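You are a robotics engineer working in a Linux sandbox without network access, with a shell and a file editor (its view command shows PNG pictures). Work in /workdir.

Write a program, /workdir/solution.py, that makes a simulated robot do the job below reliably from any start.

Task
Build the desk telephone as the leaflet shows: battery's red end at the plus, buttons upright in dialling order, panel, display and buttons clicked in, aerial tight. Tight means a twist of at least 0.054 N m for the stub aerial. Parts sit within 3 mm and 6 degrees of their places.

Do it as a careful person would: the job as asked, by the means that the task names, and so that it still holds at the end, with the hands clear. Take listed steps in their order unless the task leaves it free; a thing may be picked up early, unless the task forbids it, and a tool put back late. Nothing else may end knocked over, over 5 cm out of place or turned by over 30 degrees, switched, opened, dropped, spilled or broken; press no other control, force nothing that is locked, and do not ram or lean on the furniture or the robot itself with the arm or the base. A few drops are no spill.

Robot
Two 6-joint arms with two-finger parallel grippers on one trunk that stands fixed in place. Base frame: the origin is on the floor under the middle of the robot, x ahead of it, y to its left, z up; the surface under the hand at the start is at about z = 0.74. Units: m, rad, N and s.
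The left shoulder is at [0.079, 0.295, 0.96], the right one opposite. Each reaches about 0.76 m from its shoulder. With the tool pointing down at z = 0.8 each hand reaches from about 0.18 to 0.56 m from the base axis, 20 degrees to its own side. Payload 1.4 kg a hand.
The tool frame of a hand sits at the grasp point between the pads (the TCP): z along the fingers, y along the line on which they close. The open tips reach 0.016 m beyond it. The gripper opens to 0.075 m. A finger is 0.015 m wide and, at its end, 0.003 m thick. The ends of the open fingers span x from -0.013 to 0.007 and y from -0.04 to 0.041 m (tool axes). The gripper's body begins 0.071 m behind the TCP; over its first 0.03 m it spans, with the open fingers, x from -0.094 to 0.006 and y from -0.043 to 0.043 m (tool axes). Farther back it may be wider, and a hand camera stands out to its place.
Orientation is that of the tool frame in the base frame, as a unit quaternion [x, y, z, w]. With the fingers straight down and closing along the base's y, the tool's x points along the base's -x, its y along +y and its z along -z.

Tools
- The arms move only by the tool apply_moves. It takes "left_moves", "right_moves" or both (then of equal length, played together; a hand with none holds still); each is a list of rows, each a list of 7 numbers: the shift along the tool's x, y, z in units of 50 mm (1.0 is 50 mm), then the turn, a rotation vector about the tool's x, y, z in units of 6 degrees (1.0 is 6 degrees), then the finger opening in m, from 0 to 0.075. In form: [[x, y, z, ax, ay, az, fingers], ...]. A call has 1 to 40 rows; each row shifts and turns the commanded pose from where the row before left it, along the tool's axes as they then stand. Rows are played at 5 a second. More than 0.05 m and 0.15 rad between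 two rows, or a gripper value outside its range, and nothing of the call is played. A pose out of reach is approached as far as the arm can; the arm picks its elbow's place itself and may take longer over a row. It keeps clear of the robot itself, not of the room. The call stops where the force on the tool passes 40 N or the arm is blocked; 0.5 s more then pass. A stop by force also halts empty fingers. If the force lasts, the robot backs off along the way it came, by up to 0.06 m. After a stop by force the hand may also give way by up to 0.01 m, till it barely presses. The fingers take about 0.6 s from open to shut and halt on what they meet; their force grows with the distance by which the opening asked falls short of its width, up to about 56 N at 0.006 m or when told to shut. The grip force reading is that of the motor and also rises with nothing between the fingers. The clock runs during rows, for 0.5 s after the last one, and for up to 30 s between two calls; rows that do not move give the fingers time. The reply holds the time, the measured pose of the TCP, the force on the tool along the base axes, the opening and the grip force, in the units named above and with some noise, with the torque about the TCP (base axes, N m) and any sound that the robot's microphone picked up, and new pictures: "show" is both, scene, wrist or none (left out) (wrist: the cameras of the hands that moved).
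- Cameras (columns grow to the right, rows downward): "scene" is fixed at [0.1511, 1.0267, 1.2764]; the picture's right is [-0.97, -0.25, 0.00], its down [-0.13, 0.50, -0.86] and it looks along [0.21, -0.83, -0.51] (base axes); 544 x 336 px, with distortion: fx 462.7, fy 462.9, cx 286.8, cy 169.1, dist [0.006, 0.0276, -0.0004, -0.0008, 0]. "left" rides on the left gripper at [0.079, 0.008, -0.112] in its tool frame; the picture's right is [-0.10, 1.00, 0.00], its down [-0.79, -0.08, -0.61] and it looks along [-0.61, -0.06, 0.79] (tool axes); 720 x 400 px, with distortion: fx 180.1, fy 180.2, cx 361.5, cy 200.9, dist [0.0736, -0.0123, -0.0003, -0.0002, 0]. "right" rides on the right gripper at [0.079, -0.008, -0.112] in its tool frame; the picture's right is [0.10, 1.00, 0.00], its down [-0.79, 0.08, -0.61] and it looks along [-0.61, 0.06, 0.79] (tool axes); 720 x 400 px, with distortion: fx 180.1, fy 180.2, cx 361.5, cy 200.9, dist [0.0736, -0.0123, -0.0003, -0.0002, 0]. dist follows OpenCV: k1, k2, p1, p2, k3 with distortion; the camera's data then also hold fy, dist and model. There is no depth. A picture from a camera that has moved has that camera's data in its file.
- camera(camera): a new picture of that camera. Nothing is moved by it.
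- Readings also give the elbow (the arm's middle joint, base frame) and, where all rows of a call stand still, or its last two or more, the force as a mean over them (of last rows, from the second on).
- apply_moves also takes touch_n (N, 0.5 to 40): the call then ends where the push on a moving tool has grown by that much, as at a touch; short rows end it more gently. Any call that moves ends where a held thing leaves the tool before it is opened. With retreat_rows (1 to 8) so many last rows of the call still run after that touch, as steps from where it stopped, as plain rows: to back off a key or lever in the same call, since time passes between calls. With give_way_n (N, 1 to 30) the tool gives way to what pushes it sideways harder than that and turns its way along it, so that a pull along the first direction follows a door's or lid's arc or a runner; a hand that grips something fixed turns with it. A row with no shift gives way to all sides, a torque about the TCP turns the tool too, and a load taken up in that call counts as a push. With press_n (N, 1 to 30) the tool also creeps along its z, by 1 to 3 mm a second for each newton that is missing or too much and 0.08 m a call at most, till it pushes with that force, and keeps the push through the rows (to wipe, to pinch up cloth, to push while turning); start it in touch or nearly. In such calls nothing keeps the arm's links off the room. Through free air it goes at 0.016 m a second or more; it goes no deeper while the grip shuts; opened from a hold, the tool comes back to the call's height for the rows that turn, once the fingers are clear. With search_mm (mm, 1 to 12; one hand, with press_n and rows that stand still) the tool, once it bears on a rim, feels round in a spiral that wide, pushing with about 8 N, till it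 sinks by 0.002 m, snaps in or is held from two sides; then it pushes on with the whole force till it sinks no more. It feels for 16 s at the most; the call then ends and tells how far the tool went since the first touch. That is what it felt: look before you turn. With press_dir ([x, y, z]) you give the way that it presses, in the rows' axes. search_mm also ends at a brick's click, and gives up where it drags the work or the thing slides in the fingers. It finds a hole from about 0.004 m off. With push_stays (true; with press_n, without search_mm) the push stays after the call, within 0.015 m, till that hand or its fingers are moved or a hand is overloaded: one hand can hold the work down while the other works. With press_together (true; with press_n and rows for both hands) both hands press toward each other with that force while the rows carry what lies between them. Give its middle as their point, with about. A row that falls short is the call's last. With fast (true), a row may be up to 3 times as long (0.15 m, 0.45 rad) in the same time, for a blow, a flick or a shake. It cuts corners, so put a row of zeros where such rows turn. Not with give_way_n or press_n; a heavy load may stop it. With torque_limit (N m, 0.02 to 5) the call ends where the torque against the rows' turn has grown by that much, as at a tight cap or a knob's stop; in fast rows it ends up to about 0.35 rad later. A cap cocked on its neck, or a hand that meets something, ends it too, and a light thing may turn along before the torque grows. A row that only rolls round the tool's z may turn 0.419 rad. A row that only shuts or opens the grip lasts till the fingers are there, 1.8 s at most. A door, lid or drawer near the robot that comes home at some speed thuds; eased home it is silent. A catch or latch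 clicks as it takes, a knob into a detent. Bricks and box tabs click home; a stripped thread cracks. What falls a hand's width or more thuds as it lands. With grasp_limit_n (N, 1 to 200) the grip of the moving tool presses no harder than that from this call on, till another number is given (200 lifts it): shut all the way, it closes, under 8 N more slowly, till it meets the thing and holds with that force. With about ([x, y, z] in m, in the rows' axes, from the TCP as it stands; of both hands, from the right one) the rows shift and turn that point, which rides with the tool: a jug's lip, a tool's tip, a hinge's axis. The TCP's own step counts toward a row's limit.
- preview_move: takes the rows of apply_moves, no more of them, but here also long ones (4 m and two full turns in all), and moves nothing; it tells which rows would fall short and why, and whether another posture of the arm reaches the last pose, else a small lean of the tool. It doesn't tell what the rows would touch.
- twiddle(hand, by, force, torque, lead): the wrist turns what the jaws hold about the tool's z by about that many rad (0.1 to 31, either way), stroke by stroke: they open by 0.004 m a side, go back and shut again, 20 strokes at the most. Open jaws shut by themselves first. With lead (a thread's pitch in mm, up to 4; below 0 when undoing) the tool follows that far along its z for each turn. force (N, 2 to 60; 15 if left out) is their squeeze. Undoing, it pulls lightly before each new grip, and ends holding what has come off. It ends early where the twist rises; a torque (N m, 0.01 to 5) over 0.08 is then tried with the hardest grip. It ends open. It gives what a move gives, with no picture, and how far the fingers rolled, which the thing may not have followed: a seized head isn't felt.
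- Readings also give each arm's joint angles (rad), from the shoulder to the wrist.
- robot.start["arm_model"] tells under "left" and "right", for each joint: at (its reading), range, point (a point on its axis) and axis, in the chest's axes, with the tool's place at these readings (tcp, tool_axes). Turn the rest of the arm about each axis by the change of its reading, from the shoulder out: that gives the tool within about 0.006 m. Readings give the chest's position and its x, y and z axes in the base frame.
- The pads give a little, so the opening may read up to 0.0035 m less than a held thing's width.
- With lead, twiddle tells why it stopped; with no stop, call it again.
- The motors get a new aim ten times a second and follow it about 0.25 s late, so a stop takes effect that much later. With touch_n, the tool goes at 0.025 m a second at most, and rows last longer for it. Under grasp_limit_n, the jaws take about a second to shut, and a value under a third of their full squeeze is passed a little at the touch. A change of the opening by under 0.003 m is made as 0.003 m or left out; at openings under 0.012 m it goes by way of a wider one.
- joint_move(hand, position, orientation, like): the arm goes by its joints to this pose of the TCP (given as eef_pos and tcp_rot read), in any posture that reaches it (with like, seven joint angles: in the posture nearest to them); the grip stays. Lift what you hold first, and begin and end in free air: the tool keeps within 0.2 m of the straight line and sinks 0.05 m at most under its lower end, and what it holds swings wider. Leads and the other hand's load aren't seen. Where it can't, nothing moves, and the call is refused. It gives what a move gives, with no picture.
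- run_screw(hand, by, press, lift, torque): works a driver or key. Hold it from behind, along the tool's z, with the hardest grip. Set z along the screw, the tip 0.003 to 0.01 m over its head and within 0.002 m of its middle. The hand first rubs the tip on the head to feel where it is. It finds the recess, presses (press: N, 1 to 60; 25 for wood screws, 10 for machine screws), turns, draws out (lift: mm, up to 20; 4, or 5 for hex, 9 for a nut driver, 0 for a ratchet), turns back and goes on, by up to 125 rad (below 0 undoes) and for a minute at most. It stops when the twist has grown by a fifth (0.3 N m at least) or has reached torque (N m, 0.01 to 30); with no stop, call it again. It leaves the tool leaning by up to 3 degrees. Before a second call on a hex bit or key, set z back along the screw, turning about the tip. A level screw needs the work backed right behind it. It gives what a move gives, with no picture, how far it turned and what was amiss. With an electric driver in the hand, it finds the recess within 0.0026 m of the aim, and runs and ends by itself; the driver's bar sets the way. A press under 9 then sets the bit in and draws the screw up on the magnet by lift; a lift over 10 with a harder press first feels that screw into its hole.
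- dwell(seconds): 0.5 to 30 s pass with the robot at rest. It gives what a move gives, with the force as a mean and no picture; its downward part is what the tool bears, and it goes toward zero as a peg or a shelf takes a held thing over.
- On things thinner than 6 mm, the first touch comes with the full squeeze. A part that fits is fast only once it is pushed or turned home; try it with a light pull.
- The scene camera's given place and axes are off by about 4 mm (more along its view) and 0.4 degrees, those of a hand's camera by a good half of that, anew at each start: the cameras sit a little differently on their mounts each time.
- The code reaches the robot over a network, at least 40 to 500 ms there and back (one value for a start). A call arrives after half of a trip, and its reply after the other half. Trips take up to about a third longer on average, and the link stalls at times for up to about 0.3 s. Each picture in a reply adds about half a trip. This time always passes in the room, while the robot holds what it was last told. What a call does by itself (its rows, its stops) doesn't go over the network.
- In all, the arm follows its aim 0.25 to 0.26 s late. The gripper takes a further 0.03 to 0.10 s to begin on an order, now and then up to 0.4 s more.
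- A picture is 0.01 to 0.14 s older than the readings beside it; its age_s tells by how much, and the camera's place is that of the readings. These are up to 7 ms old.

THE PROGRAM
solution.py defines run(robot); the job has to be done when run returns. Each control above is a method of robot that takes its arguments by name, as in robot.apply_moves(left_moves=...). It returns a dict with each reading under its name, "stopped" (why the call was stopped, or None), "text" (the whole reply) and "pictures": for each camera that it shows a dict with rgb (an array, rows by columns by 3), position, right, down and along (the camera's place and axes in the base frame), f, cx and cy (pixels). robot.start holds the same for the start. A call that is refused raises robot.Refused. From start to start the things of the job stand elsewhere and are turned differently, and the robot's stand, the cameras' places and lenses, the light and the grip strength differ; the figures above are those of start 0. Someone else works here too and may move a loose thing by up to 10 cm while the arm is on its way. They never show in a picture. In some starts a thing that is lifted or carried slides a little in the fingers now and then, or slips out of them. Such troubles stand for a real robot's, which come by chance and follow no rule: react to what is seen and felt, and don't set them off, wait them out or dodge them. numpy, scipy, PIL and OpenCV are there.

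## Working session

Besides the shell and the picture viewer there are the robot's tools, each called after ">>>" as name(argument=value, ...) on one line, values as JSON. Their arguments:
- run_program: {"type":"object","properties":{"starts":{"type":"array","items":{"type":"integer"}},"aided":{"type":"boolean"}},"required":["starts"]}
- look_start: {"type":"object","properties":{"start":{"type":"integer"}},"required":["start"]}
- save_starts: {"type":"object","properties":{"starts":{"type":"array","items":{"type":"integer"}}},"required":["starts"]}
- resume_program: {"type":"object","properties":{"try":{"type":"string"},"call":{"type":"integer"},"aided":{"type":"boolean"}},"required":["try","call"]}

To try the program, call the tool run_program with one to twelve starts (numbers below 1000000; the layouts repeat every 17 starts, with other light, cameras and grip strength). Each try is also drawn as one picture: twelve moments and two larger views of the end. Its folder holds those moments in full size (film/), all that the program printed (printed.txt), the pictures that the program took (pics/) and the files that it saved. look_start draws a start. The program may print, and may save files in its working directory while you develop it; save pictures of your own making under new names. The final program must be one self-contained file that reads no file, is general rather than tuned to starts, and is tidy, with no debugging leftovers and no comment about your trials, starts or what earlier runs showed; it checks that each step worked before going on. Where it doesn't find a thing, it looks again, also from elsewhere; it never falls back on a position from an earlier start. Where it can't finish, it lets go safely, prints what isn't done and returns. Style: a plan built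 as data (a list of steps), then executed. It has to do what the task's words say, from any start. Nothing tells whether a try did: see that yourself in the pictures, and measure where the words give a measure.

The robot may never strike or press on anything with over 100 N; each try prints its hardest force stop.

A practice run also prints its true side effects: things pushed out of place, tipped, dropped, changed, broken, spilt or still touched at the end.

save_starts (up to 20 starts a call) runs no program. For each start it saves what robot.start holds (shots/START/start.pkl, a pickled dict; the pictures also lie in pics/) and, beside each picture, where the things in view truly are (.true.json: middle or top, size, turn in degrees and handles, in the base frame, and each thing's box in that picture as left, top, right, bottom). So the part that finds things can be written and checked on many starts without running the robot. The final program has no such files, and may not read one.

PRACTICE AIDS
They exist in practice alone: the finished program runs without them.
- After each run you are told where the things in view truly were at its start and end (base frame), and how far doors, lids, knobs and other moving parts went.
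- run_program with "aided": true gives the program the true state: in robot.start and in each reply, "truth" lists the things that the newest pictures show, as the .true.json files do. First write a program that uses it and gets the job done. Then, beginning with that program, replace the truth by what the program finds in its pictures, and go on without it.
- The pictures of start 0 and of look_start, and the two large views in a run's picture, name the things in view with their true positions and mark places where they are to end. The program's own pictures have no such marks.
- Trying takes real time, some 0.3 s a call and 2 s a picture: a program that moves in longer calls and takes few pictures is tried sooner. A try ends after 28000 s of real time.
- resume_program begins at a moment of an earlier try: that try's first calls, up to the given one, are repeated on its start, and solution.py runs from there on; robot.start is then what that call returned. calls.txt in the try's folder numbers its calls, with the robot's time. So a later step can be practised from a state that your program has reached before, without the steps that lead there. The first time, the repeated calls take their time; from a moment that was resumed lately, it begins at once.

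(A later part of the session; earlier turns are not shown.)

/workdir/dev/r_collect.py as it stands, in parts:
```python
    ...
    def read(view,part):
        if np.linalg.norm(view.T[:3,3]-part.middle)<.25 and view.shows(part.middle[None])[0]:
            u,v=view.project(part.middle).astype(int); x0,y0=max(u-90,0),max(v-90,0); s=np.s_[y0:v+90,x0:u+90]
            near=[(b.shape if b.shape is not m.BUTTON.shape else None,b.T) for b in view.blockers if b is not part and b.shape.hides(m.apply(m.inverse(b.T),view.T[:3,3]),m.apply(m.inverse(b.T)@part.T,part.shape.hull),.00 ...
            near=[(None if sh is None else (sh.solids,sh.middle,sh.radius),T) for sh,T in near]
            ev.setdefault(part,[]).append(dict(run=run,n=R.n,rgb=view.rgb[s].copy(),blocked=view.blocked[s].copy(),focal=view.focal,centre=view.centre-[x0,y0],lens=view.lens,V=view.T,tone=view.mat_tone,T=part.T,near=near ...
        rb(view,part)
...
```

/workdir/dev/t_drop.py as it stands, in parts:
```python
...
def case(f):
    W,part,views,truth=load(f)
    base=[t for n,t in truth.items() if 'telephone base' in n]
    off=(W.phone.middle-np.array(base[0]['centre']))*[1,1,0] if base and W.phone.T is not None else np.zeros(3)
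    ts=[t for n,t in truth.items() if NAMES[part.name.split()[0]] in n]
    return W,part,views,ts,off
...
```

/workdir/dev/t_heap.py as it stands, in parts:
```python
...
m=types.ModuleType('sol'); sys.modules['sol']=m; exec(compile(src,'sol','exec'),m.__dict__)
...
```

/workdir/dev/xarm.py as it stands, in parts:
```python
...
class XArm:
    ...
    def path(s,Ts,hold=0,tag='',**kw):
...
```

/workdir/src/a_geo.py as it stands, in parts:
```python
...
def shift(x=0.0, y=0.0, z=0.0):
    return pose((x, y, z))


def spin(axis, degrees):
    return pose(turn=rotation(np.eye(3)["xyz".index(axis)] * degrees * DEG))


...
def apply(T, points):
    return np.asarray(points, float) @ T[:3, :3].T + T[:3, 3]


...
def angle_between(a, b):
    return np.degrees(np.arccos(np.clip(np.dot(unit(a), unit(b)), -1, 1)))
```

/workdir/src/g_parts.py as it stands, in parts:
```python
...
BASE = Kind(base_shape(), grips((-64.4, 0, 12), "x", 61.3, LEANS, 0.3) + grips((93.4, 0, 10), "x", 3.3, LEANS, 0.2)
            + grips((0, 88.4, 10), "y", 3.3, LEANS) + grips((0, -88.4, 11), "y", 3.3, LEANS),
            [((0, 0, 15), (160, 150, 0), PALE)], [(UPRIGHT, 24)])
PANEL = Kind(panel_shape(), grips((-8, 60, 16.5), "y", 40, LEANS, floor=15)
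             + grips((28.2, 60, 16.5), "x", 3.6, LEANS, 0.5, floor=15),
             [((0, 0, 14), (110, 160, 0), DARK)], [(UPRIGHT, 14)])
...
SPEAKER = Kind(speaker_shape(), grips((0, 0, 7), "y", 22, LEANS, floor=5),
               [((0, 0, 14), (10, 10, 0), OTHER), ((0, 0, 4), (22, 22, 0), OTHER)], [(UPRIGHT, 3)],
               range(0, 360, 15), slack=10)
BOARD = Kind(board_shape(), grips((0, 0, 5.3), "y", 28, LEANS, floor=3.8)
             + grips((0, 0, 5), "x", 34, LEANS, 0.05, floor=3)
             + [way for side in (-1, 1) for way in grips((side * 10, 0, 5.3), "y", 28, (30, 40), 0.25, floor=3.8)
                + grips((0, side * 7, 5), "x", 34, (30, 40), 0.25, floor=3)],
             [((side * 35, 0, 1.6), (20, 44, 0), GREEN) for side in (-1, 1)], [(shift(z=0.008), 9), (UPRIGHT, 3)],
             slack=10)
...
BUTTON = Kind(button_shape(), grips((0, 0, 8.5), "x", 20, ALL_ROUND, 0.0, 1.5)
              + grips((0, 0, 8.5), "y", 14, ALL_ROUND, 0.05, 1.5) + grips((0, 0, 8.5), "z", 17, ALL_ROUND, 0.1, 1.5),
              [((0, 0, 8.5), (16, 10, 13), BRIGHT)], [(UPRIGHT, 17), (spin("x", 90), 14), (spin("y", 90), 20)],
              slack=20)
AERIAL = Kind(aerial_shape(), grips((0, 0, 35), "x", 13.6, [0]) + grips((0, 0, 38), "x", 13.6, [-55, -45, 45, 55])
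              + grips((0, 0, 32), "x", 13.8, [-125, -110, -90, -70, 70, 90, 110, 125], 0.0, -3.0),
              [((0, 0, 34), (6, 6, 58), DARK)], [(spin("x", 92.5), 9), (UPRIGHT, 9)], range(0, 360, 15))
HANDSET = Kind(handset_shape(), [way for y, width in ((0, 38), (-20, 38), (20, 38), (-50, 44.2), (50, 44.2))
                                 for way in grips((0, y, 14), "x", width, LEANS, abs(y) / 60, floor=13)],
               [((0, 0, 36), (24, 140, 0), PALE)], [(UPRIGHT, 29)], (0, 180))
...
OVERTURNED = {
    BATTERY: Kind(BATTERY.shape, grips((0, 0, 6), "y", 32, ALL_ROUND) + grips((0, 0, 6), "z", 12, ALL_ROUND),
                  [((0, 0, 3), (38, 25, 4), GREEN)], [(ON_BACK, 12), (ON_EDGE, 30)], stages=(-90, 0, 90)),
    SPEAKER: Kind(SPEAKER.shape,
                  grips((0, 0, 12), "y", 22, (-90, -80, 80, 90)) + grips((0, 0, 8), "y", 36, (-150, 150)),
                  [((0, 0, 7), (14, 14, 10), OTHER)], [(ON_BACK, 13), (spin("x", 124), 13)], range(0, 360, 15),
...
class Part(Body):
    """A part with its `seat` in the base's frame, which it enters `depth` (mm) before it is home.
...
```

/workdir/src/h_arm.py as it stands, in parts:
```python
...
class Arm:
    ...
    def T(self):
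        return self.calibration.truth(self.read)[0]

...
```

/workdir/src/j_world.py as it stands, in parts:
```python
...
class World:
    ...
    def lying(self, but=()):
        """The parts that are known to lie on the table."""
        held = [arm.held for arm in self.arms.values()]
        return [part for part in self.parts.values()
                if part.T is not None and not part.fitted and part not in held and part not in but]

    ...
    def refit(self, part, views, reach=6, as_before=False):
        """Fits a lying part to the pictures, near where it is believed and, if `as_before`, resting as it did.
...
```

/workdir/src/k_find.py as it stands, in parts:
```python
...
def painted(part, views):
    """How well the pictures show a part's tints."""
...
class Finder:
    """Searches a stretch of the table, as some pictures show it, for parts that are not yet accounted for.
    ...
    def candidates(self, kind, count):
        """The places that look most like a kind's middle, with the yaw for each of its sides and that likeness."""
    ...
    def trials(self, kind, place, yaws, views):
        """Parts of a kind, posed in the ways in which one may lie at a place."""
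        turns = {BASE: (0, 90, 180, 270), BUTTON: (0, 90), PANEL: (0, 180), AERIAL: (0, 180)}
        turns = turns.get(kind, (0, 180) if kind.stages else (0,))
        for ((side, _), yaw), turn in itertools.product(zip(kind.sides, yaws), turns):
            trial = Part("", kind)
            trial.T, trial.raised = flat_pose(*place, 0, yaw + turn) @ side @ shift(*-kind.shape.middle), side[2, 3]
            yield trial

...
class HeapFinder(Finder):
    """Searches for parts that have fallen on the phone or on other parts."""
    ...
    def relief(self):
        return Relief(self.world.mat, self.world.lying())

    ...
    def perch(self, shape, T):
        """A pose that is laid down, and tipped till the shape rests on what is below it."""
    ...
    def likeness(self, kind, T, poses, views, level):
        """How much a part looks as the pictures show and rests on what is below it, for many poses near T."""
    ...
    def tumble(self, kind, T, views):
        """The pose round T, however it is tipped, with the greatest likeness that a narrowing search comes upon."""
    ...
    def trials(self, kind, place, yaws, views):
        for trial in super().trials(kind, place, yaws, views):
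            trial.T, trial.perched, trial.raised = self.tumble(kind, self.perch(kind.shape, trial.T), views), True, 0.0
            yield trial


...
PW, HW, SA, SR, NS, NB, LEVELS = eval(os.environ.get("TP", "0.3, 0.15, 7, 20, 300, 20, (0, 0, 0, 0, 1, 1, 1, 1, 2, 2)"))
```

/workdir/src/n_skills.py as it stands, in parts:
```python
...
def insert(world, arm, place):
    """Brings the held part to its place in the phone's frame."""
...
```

View /tmp/a.png

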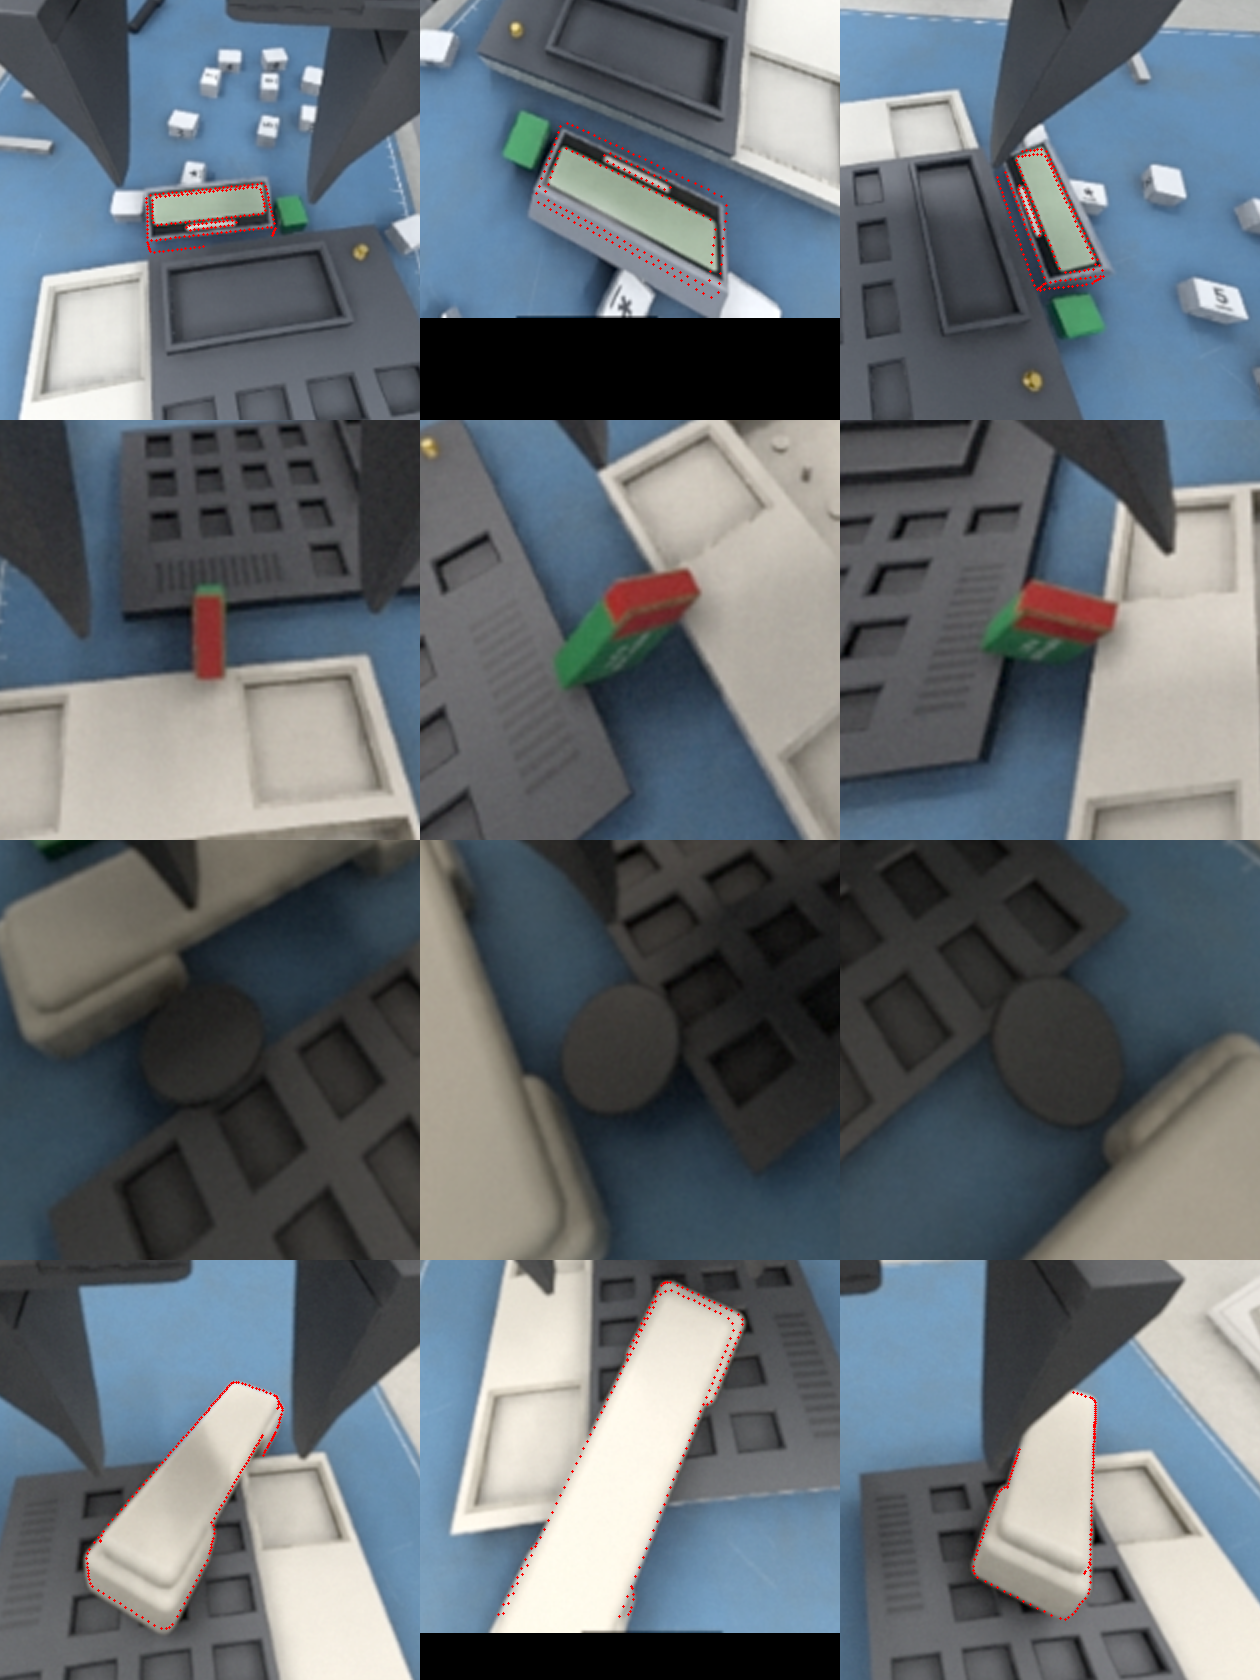

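```bash
cd /workdir; export OMP_NUM_THREADS=1 OPENBLAS_NUM_THREADS=1; cat > /tmp/t1.py <<'EOF'
import sys; sys.path.insert(0,'/workdir/dev')
from t_drop import *
np.set_printoptions(precision=2,suppress=True)
for pat in sys.argv[1:]:
    f=glob.glob('/tmp/drops/*%s*'%pat)[0]
    W,part,views,ts,off=case(f); t=ts[0]; c=np.array(t['centre'])+off
    H=m.HeapFinder(W,views,part.last_seen,0.13)
    for v in views: v.blockers=W.lying()
    for kind in (part.kind,m.OVERTURNED[part.kind]):
      for place,yaws,l in H.candidates(kind,4):
        print('cand',((place-c[:2])*1000).round(),yaws.round(),round(l,2),'true yaw',t['yaw'])
        if np.linalg.norm(place-c[:2])>0.03: continue
        for tr in m.Finder.trials(H,kind,place,yaws,views):
            T0=H.perch(kind.shape,tr.T); t0=time.time(); T=H.tumble(kind,T0,views); dt=time.time()-t0
            sc=H.likeness(kind,T,T[None],views,2)[0]
            tr.T,tr.perched=T,True; s=W.refit(tr,views,5)
            print('   start tilt %.0f'%m.angle_between(T0[:3,2],m.UP),((m.apply(T0,kind.shape.middle)-c)*1000).round(),'-> tilt %.0f'%m.angle_between(tr.T[:3,2],m.UP),((tr.middle-c)*1000).round(),'lik %.2f sup %.2f paint %.2f  %.1fs'%(sc,s,m.painted(tr,views),dt))
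EOF
python /tmp/t1.py 19_0287 26_0098; echo; TP="0.3,0.1,8,28,800,30,(0,0,0,0,0,1,1,1,1,2,2,2)" python /tmp/t1.py 19_0287 26_0098 22_0110
```

```text
cand [-0. -0.] [16.] 0.33 true yaw -166.0
   start tilt 0 [-0. -0. -7.] -> tilt 13 [-0. -1. -2.] lik 0.90 sup 0.53 paint 0.78  0.3s
cand [-32.  56.] [196.] 0.32 true yaw -166.0
cand [-18. 140.] [286.] 0.24 true yaw -166.0
cand [-8. 26.] [196.] 0.22 true yaw -166.0
   start tilt 36 [-7. 21. 18.] -> tilt 17 [-2. 13. 15.] lik 0.75 sup 0.50 paint 0.76  0.3s
cand [-32.  56.] [16. 16.] 0.72 true yaw -166.0
cand [-0. -0.] [16. 16.] 0.54 true yaw -166.0
   start tilt 180 [-0. -0. -7.] -> tilt 148 [-0. -0.  2.] lik 0.98 sup 0.72 paint 1.00  0.2s
   start tilt 180 [-0. -0. -7.] -> tilt 147 [ 0. -2. -0.] lik 0.98 sup 0.58 paint 1.00  0.2s
   start tilt 90 [-0. -0. -0.] -> tilt 90 [0. 2. 1.] lik 0.91 sup 0.69 paint 1.00  0.2s
   start tilt 90 [-0. -0. -0.] -> tilt 123 [ 3. -2.  5.] lik 0.87 sup 0.65 paint 1.00  0.2s
cand [-18. 140.] [106. 286.] 0.54 true yaw -166.0
cand [-128.  -54.] [90. 90.] 0.52 true yaw -166.0
cand [1. 1.] [0.] 0.6 true yaw -169.0
   start tilt 22 [1. 4. 4.] -> tilt 22 [ 0.  3. 11.] lik 0.73 sup 0.25 paint 1.00  0.3s
cand [101. -39.] [0.] 0.44 true yaw -169.0
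cand [103. -89.] [0.] 0.41 true yaw -169.0
cand [103.  43.] [0.] 0.4 true yaw -169.0
cand [1. 3.] [ 72. 171.] 0.51 true yaw -169.0
   start tilt 174 [ 1.  4. -1.] -> tilt 165 [-1.  1.  1.] lik 0.98 sup 0.38 paint 1.00  0.2s
   start tilt 174 [ 1.  4. -1.] -> tilt 165 [-1.  1.  1.] lik 0.98 sup 0.38 paint 1.00  0.2s
   start tilt 153 [-2. 11.  2.] -> tilt 170 [-1.  2.  2.] lik 0.95 sup 0.38 paint 1.00  0.2s
   start tilt 155 [-1. -4.  1.] -> tilt 167 [-1.  2.  1.] lik 0.97 sup 0.38 paint 1.00  0.2s
cand [101. -35.] [  9. 117.] 0.5 true yaw -169.0
cand [101. -91.] [90. 54.] 0.45 true yaw -169.0
cand [ -7. 101.] [ 81. 306.] 0.45 true yaw -169.0

cand [-0. -0.] [16.] 0.33 true yaw -166.0
   start tilt 0 [-0. -0. -7.] -> tilt 13 [-0. -1. -2.] lik 0.90 sup 0.53 paint 0.78  0.6s
cand [-32.  56.] [196.] 0.32 true yaw -166.0
cand [-18. 140.] [286.] 0.24 true yaw -166.0
cand [-8. 26.] [196.] 0.22 true yaw -166.0
   start tilt 36 [-7. 21. 18.] -> tilt 35 [-0. -1.  0.] lik 1.08 sup 0.77 paint 0.95  0.6s
cand [-32.  56.] [16. 16.] 0.72 true yaw -166.0
cand [-0. -0.] [16. 16.] 0.54 true yaw -166.0
   start tilt 180 [-0. -0. -7.] -> tilt 148 [-0. -0.  2.] lik 0.99 sup 0.72 paint 1.00  0.5s
   start tilt 180 [-0. -0. -7.] -> tilt 147 [-0. -0.  2.] lik 0.96 sup 0.72 paint 1.00  0.4s
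   start tilt 90 [-0. -0. -0.] -> tilt 90 [0. 2. 1.] lik 0.92 sup 0.69 paint 1.00  0.4s
   start tilt 90 [-0. -0. -0.] -> tilt 96 [-0.  4. -0.] lik 0.97 sup 0.72 paint 1.00  0.4s
cand [-18. 140.] [106. 286.] 0.54 true yaw -166.0
cand [-128.  -54.] [90. 90.] 0.52 true yaw -166.0
cand [1. 1.] [0.] 0.6 true yaw -169.0
   start tilt 22 [1. 4. 4.] -> tilt 22 [ 0.  3. 11.] lik 0.74 sup 0.26 paint 1.00  0.5s
cand [101. -39.] [0.] 0.44 true yaw -169.0
cand [103. -89.] [0.] 0.41 true yaw -169.0
cand [103.  43.] [0.] 0.4 true yaw -169.0
cand [1. 3.] [ 72. 171.] 0.51 true yaw -169.0
   start tilt 174 [ 1.  4. -1.] -> tilt 165 [-0.  1.  1.] lik 0.97 sup 0.38 paint 1.00  0.4s
   start tilt 174 [ 1.  4. -1.] -> tilt 165 [-0.  1.  1.] lik 0.97 sup 0.38 paint 1.00  0.4s
   start tilt 153 [-2. 11.  2.] -> tilt 166 [-1.  1.  1.] lik 0.97 sup 0.37 paint 1.00  0.4s
   start tilt 155 [-1. -4.  1.] -> tilt 165 [-0.  1.  1.] lik 0.97 sup 0.38 paint 1.00  0.4s
cand [101. -35.] [  9. 117.] 0.5 true yaw -169.0
cand [101. -91.] [90. 54.] 0.45 true yaw -169.0
cand [ -7. 101.] [ 81. 306.] 0.45 true yaw -169.0
cand [5. 1.] [245.] 0.07 true yaw -95.0
   start tilt 20 [ 6.  3. -2.] -> tilt 89 [ 1. -0. -1.] lik 0.76 sup 0.69 paint 0.47  0.5s
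cand [-17.  -7.] [344.] 0.06 true yaw -95.0
   start tilt 39 [-17.  -3.  -8.] -> tilt 71 [-16.  -3.  16.] lik 0.54 sup 0.31 paint 0.43  0.5s
cand [-11.  -1.] [ 74. 262.] 0.06 true yaw -95.0
   start tilt 162 [-11.   1.  -3.] -> tilt 92 [ 1.  0. -1.] lik 0.68 sup 0.69 paint 0.22  0.4s
   start tilt 162 [-11.   1.  -3.] -> tilt 92 [ 1. -0. -1.] lik 0.64 sup 0.61 paint 0.21  0.4s
   start tilt 94 [-11.   7.  -1.] -> tilt 92 [ 1.  0. -1.] lik 0.68 sup 0.69 paint 0.22  0.5s
   start tilt 86 [-11.   7.  -1.] -> tilt 89 [ 1.  0. -1.] lik 0.72 sup 0.69 paint 0.35  0.5s
```

```bash
cd /workdir; export OMP_NUM_THREADS=1 OPENBLAS_NUM_THREADS=1; sed -i 's/                                      ST, NI, NS, 0, MU, CR, polish/                                      (), ST, NI, NS, 0, MU, CR, polish/' src/k_find.py;  python /tmp/t1.py 19_0287 26_0098 22_0110 27_0493 | grep -v "^cand"
```

```text
   start tilt 0 [-0. -0. -7.] -> tilt 13 [-0. -1. -2.] lik 0.77 sup 0.53 paint 0.78  1.2s
   start tilt 36 [-7. 21. 18.] -> tilt 9 [-2.  5.  0.] lik 0.81 sup 0.62 paint 0.80  1.2s
   start tilt 180 [-0. -0. -7.] -> tilt 158 [ 0. -2. -2.] lik 0.84 sup 0.69 paint 1.00  0.8s
   start tilt 180 [-0. -0. -7.] -> tilt 162 [ 1. -3. -4.] lik 0.84 sup 0.60 paint 1.00  0.8s
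   start tilt 90 [-0. -0. -0.] -> tilt 86 [ 2.  3. -2.] lik 0.89 sup 0.73 paint 1.00  0.8s
   start tilt 90 [-0. -0. -0.] -> tilt 96 [1. 4. 0.] lik 0.87 sup 0.71 paint 1.00  1.0s
   start tilt 22 [1. 4. 4.] -> tilt 22 [ 0.  3. 11.] lik 0.64 sup 0.25 paint 1.00  0.9s
   start tilt 174 [ 1.  4. -1.] -> tilt 163 [-1. -0. -1.] lik 0.69 sup 0.33 paint 1.00  0.8s
   start tilt 174 [ 1.  4. -1.] -> tilt 162 [-2.  3. -0.] lik 0.68 sup 0.33 paint 1.00  0.7s
   start tilt 153 [-2. 11.  2.] -> tilt 167 [-0.  1.  1.] lik 0.68 sup 0.36 paint 1.00  0.7s
   start tilt 155 [-1. -4.  1.] -> tilt 163 [ 0.  1. -0.] lik 0.69 sup 0.37 paint 1.00  0.7s
   start tilt 20 [ 6.  3. -2.] -> tilt 73 [-4. -1. -2.] lik 0.47 sup 0.35 paint 0.51  1.0s
   start tilt 39 [-17.  -3.  -8.] -> tilt 39 [-10.  -5.  -2.] lik 0.49 sup 0.36 paint 0.52  1.0s
   start tilt 162 [-11.   1.  -3.] -> tilt 149 [-12.   2.   1.] lik 0.32 sup 0.32 paint 0.07  0.9s
   start tilt 162 [-11.   1.  -3.] -> tilt 137 [-12.   1.  -8.] lik 0.37 sup 0.37 paint 0.11  0.9s
   start tilt 94 [-11.   7.  -1.] -> tilt 92 [ 1.  0. -1.] lik 0.53 sup 0.69 paint 0.21  0.9s
   start tilt 86 [-11.   7.  -1.] -> tilt 89 [ 1.  0. -1.] lik 0.57 sup 0.69 paint 0.35  0.9s
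   start tilt 16 [5. 3. 1.] -> tilt 17 [ 0. -0. -0.] lik 0.77 sup 0.63 paint 1.00  0.6s
   start tilt 180 [-0. -1. 12.] -> tilt 164 [ 5.  9. 16.] lik 0.68 sup 0.36 paint 0.99  0.5s
   start tilt 180 [-0. -1. 12.] -> tilt 163 [ 1.  6. 16.] lik 0.62 sup 0.33 paint 0.95  0.6s
   start tilt 89 [ 1.  1. 11.] -> tilt 85 [-0.  3. 14.] lik 0.49 sup 0.24 paint 1.00  0.5s
   start tilt 88 [ 2.  1. 10.] -> tilt 84 [ 2.  3. 15.] lik 0.43 sup 0.22 paint 0.97  0.5s
```

```bash
cd /workdir; export OMP_NUM_THREADS=1 OPENBLAS_NUM_THREADS=1; cat > /tmp/t2.py <<'EOF'
import sys; sys.path.insert(0,'/workdir/dev')
from t_drop import *
np.set_printoptions(precision=2,suppress=True)
cases=[]
for pat,over,pick in (('19_0287',0,0),('22_0110',1,2),('27_0493',0,0),('27_0204',0,0),('30_0123',0,0),('26_0098',1,0)):
    f=glob.glob('/tmp/drops/*%s*'%pat)[0]
    W,part,views,ts,off=case(f); t=ts[0]; c=np.array(t['centre'])+off
    H=m.HeapFinder(W,views,part.last_seen,0.13)
    for v in views: v.blockers=W.lying()
    kind=m.OVERTURNED[part.kind] if over else part.kind
    place,yaws,l=min(H.candidates(kind,4),key=lambda x:np.linalg.norm(x[0]-c[:2]))
    tr=list(m.Finder.trials(H,kind,place,yaws,views))[pick]
    cases.append((pat,W,H,kind,tr,H.perch(kind.shape,tr.T),views,c,t))
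base={k:getattr(m,k) for k in 'PW HW SA SR SL NS NI NP ST MU CR BLURS'.split()}
for var in sys.argv[1:]:
    m.__dict__.update(base); exec(var,m.__dict__); out=[]; t0=time.time()
    for pat,W,H,kind,tr,T0,views,c,t in cases:
        for v in views: v.__dict__.pop('soft_grain',None)
        ok=0
        for m.SEED in range(4):
            tr.T,tr.perched=H.tumble(kind,T0,views),True; s=W.refit(tr,views,5)
            ok+=abs(m.angle_between(tr.T[:3,2],m.UP)-t['tilt'])<7 and np.linalg.norm(tr.middle-c)<0.003
        out.append(int(ok))
    print(var,out,'%.1f s'%((time.time()-t0)/24),flush=True)
EOF
python /tmp/t2.py "1" "ST='rand1bin';NS=10;NI=120;MU=(0.3,0.7)" "BLURS=(6,2)" "BLURS=(2,1)" "SA=12;SR=45" "ST='best1bin';NS=40;NI=20" "ST='currenttobest1bin';NS=25" "HW=0.3" "PW=0.6"
```

```text
1 [0, 3, 4, 4, 0, 3] 0.9 s
ST='rand1bin';NS=10;NI=120;MU=(0.3,0.7) [0, 4, 4, 4, 0, 1] 1.4 s
BLURS=(6,2) [0, 4, 4, 4, 0, 2] 0.9 s
BLURS=(2,1) [0, 4, 4, 4, 0, 4] 0.9 s
SA=12;SR=45 [0, 4, 4, 4, 0, 3] 0.9 s
ST='best1bin';NS=40;NI=20 [0, 4, 4, 4, 0, 1] 0.9 s
ST='currenttobest1bin';NS=25 [0, 4, 4, 4, 0, 3] 1.4 s
HW=0.3 [0, 4, 4, 4, 0, 1] 0.9 s
PW=0.6 [0, 3, 4, 4, 0, 2] 0.9 s
```

```bash
cd /workdir; export OMP_NUM_THREADS=1 OPENBLAS_NUM_THREADS=1; python - <<'EOF'
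p='src/k_find.py'; s=open(p).read()
s=s.replace('''        turns = {BASE: (0, 90, 180, 270), BUTTON: (0, 90), PANEL: (0, 180), AERIAL: (0, 180)}
        turns = turns.get(kind, (0, 180) if kind.stages else (0,))
''','''        turns = {BASE: (0, 90, 180, 270), BUTTON: (0, 90), SPEAKER: (0,), BOARD: (0,), HANDSET: (0,)}.get(kind, (0, 180))
''')
s=s.replace('0.3, 0.1, 18, 55, 0.03, 15, 50, 200, "randtobest1bin", (0.4, 0.8), 0.9, (3, 1), 0','0.3, 0.1, 14, 50, 0.03, 15, 50, 200, "randtobest1bin", (0.4, 0.8), 0.9, (2.5, 1), 0')
open(p,'w').write(s)
EOF
sed -i "s/('19_0287',0,0)/('19_0287',0,1)/" /tmp/t2.py; python /tmp/t2.py "1" "NS=10;NI=40" "NS=8;NI=30" "NS=10;NI=40;NP=120" "BLURS=(1.5,1.5)" "BLURS=(1,1)"; python /tmp/t1.py 30_0123 | head -20;  ls /tmp/drops | wc -l
```

```text
1 [4, 4, 4, 4, 0, 1] 0.9 s
NS=10;NI=40 [4, 4, 4, 4, 0, 1] 0.6 s
NS=8;NI=30 [4, 2, 4, 4, 0, 4] 0.4 s
NS=10;NI=40;NP=120 [4, 4, 4, 4, 0, 1] 0.4 s
BLURS=(1.5,1.5) [4, 3, 4, 4, 0, 3] 0.9 s
BLURS=(1,1) [4, 3, 4, 4, 0, 4] 0.9 s
cand [ 56. -50.] [0.] 0.47 true yaw -144.0
cand [ 98. 102.] [0.] 0.41 true yaw -144.0
cand [104.  66.] [0.] 0.39 true yaw -144.0
cand [-0.  2.] [0.] 0.35 true yaw -144.0
   start tilt 22 [-0.  4.  9.] -> tilt 1 [-1. -3. -1.] lik 0.68 sup 0.39 paint 1.00  0.8s
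cand [108. 112.] [117.  99.] 0.5 true yaw -144.0
cand [6. 2.] [ 81. 180.] 0.49 true yaw -144.0
   start tilt 174 [6. 3. 4.] -> tilt 145 [-4. -1.  0.] lik 0.63 sup 0.32 paint 1.00  0.7s
   start tilt 174 [6. 3. 4.] -> tilt 159 [ 0. -1. -0.] lik 0.64 sup 0.34 paint 1.00  0.7s
   start tilt 118 [ 6.  1. -2.] -> tilt 139 [-0.  3. -3.] lik 0.63 sup 0.39 paint 1.00  0.7s
   start tilt 162 [ 7. -6.  1.] -> tilt 151 [ 0. -1.  1.] lik 0.64 sup 0.34 paint 1.00  0.8s
cand [-6.  2.] [  9. 180.] 0.46 true yaw -144.0
   start tilt 174 [-6.  3.  4.] -> tilt 157 [4. 1. 1.] lik 0.64 sup 0.32 paint 1.00  0.8s
   start tilt 174 [-6.  3.  4.] -> tilt 154 [ 0. -3.  1.] lik 0.64 sup 0.31 paint 1.00  0.8s
   start tilt 118 [-6.  1. -2.] -> tilt 139 [ 0.  3. -3.] lik 0.62 sup 0.38 paint 1.00  0.8s
   start tilt 163 [-6. -6.  1.] -> tilt 142 [-4.  1.  1.] lik 0.63 sup 0.32 paint 1.00  0.7s
cand [108.  60.] [ 9. 72.] 0.46 true yaw -144.0
37
```

```bash
cd /workdir; export OMP_NUM_THREADS=1 OPENBLAS_NUM_THREADS=1; python dev/t_drop.py 30_0123 26_0064 27_0067 22_0110
```

```text
    Finder 0.06/0.10
    Finder 0.11/0.11
    HeapFinder 0.07/0.17 0.06/0.19
    HeapFinder 0.06/0.24
053_start22_0110_battery true z 774 tilt 90  NONE 10 s
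    Finder 0.45/0.10 0.16/0.09 0.13/0.13 0.10/0.12
    Finder 0.58/0.36 0.20/0.44 0.20/0.19 0.19/0.42
    HeapFinder 0.56/0.26 0.48/0.00 0.47/0.24 0.46/0.00
    HeapFinder 0.53/0.38 0.50/0.00 0.48/0.34 0.47/0.32
053_start26_0064_speaker true z 755 tilt 168  NONE 13 s
    Finder 
    Finder 0.26/0.30 0.24/0.38 0.21/0.31 0.21/0.30
    HeapFinder 0.66/0.37 0.49/0.32 0.40/0.00 0.39/0.00
    HeapFinder 0.71/0.65 0.47/0.00 0.45/0.00 0.44/0.41
      found speaker [0.41 0.2  0.76] True [-0.08 -0.09 -0.99]
053_start27_0067_speaker true z 758 tilt 180  found tilt 173 perched 1 off [ 0. -0. -1.] hop 4.09 12 s
    Finder 0.28/0.41
    Finder 0.18/0.29
    HeapFinder 0.47/0.35 0.41/0.25 0.39/0.29 0.35/0.39
    HeapFinder 0.50/0.00 0.49/0.39 0.46/0.38 0.46/0.38
      found speaker [0.35 0.2  0.75] False [-0.  0.  1.]
053_start30_0123_speaker true z 763 tilt 46  found tilt 0 perched 0 off [ -0.  -3. -10.] STUCK 14 s
```

View /tmp/a.png

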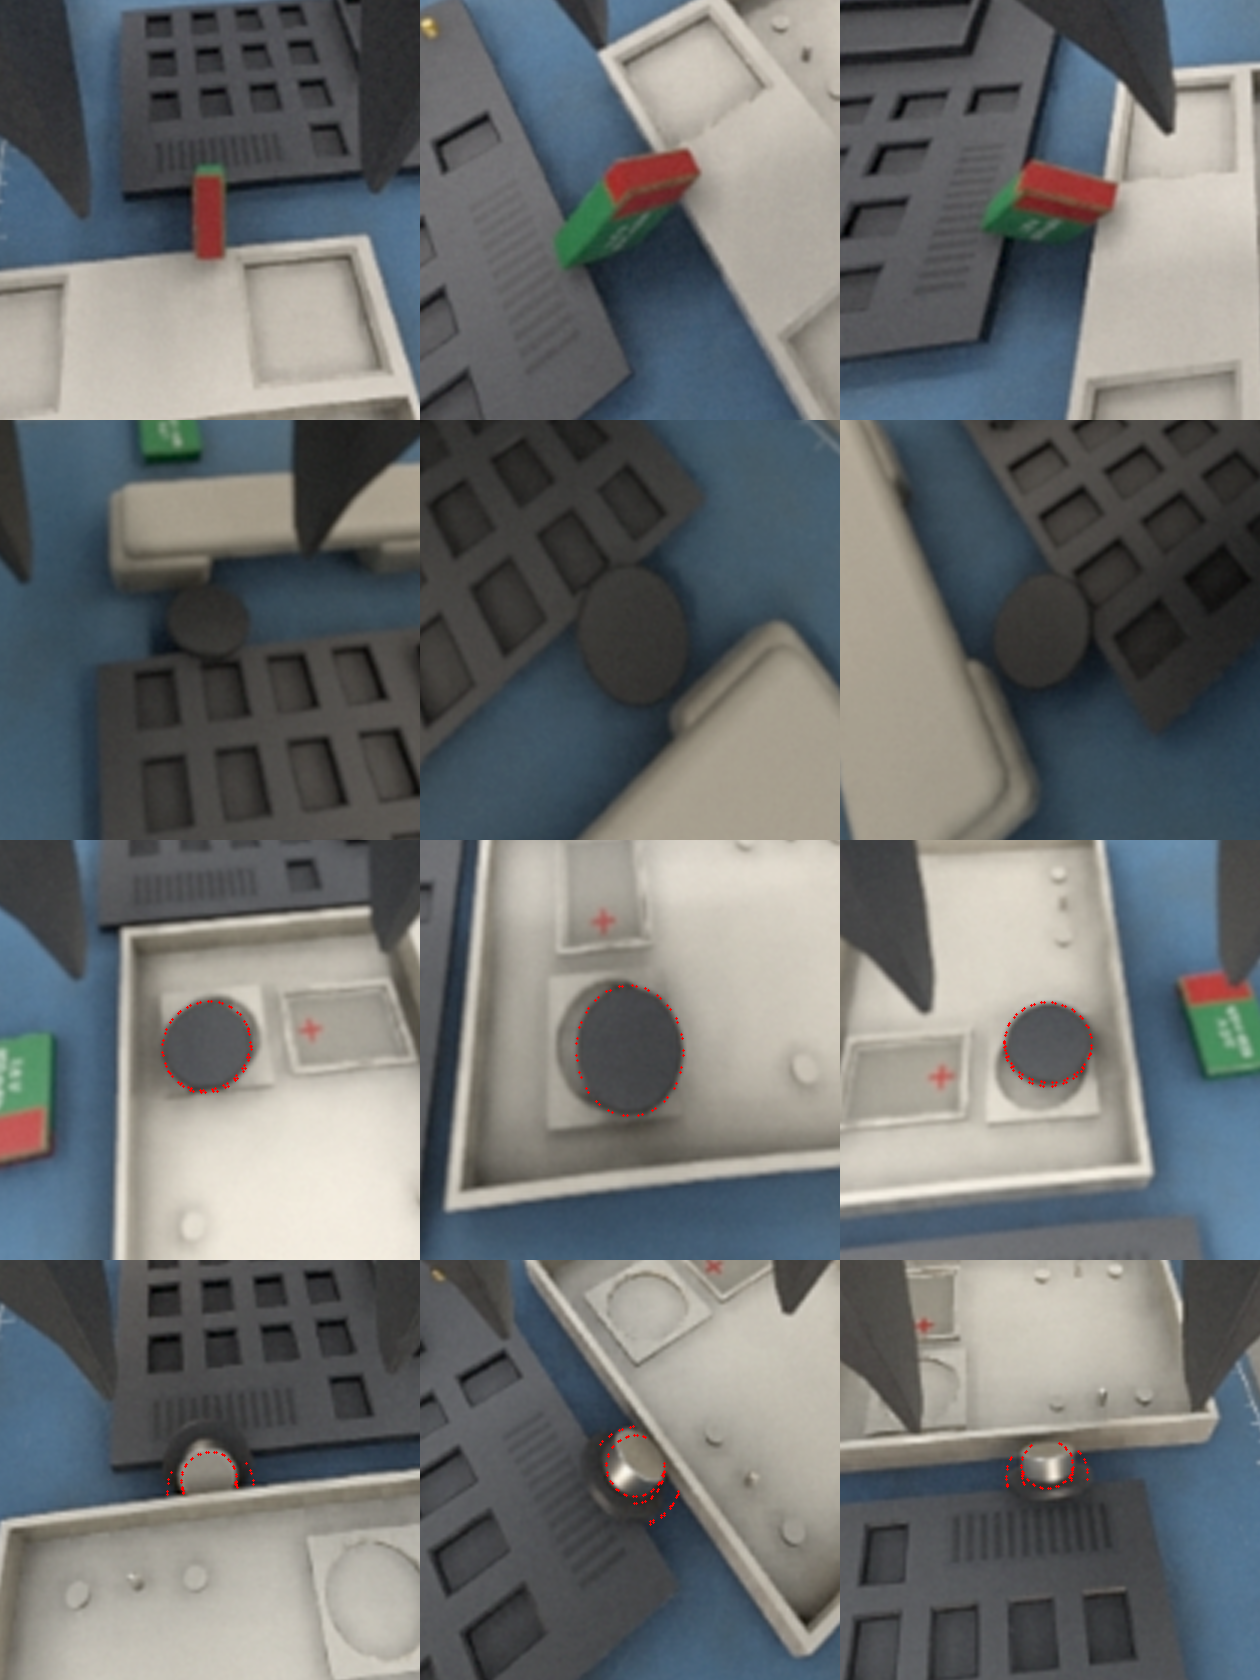

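```bash
cd /workdir; export OMP_NUM_THREADS=1 OPENBLAS_NUM_THREADS=1; TP="HW=1" python /tmp/t1.py 30_0123 | head -5;  python /tmp/t2.py "HW=1" "HW=1;NS=25" "HW=0.5;BLURS=(1,1)" "HW=0.5;BLURS=(1,1);PW=0.1"; cat > /tmp/t3.py <<'EOF'
import sys; sys.path.insert(0,'/workdir/dev')
from t_drop import *
np.set_printoptions(precision=2,suppress=True)
f=glob.glob('/tmp/drops/*30_0123*')[0]
W,part,views,ts,off=case(f); t=ts[0]; c=np.array(t['centre'])+off
H=m.HeapFinder(W,views,part.last_seen,0.13); kind=part.kind
for v in views: v.blockers=W.lying()
res=[]
for a in range(0,360,15):
    T=m.shift(*c)@m.spin('z',a)@m.spin('x',46)@m.shift(*-kind.shape.middle)
    tr=m.Part('',kind); tr.T,tr.perched=T,True
    l=H.likeness(kind,T[None],views)[0]; h=H.relief.over('exact',T[None],kind.shape.bulk)[0]
    s=W.refit(tr,views,3); res.append((s,a,l,h,H.likeness(kind,tr.T[None],views)[0],H.relief.over('exact',tr.T[None],kind.shape.bulk)[0]))
for r in sorted(res)[::-1][:4]: print(np.round(r,3))
EOF
python /tmp/t3.py
```

```text
cand [ 56. -50.] [0.] 0.47 true yaw -144.0
cand [ 98. 102.] [0.] 0.41 true yaw -144.0
cand [104.  66.] [0.] 0.39 true yaw -144.0
cand [-0.  2.] [0.] 0.35 true yaw -144.0
   start tilt 22 [-0.  4.  9.] -> tilt 19 [-0.  0. -3.] lik 0.67 sup 0.44 paint 1.00  0.8s
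HW=1 [4, 3, 4, 4, 0, 4] 0.9 s
HW=1;NS=25 [4, 3, 4, 4, 0, 1] 1.5 s
HW=0.5;BLURS=(1,1) [4, 3, 4, 4, 0, 3] 1.0 s
HW=0.5;BLURS=(1,1);PW=0.1 [4, 3, 4, 4, 0, 1] 1.0 s
[ 0.6  30.    0.47 -0.    0.65  0.  ]
[  0.6  345.     0.55  -0.     0.63   0.  ]
[0.6  0.   0.63 0.   0.64 0.  ]
[ 0.59 15.    0.55 -0.    0.65  0.  ]
```

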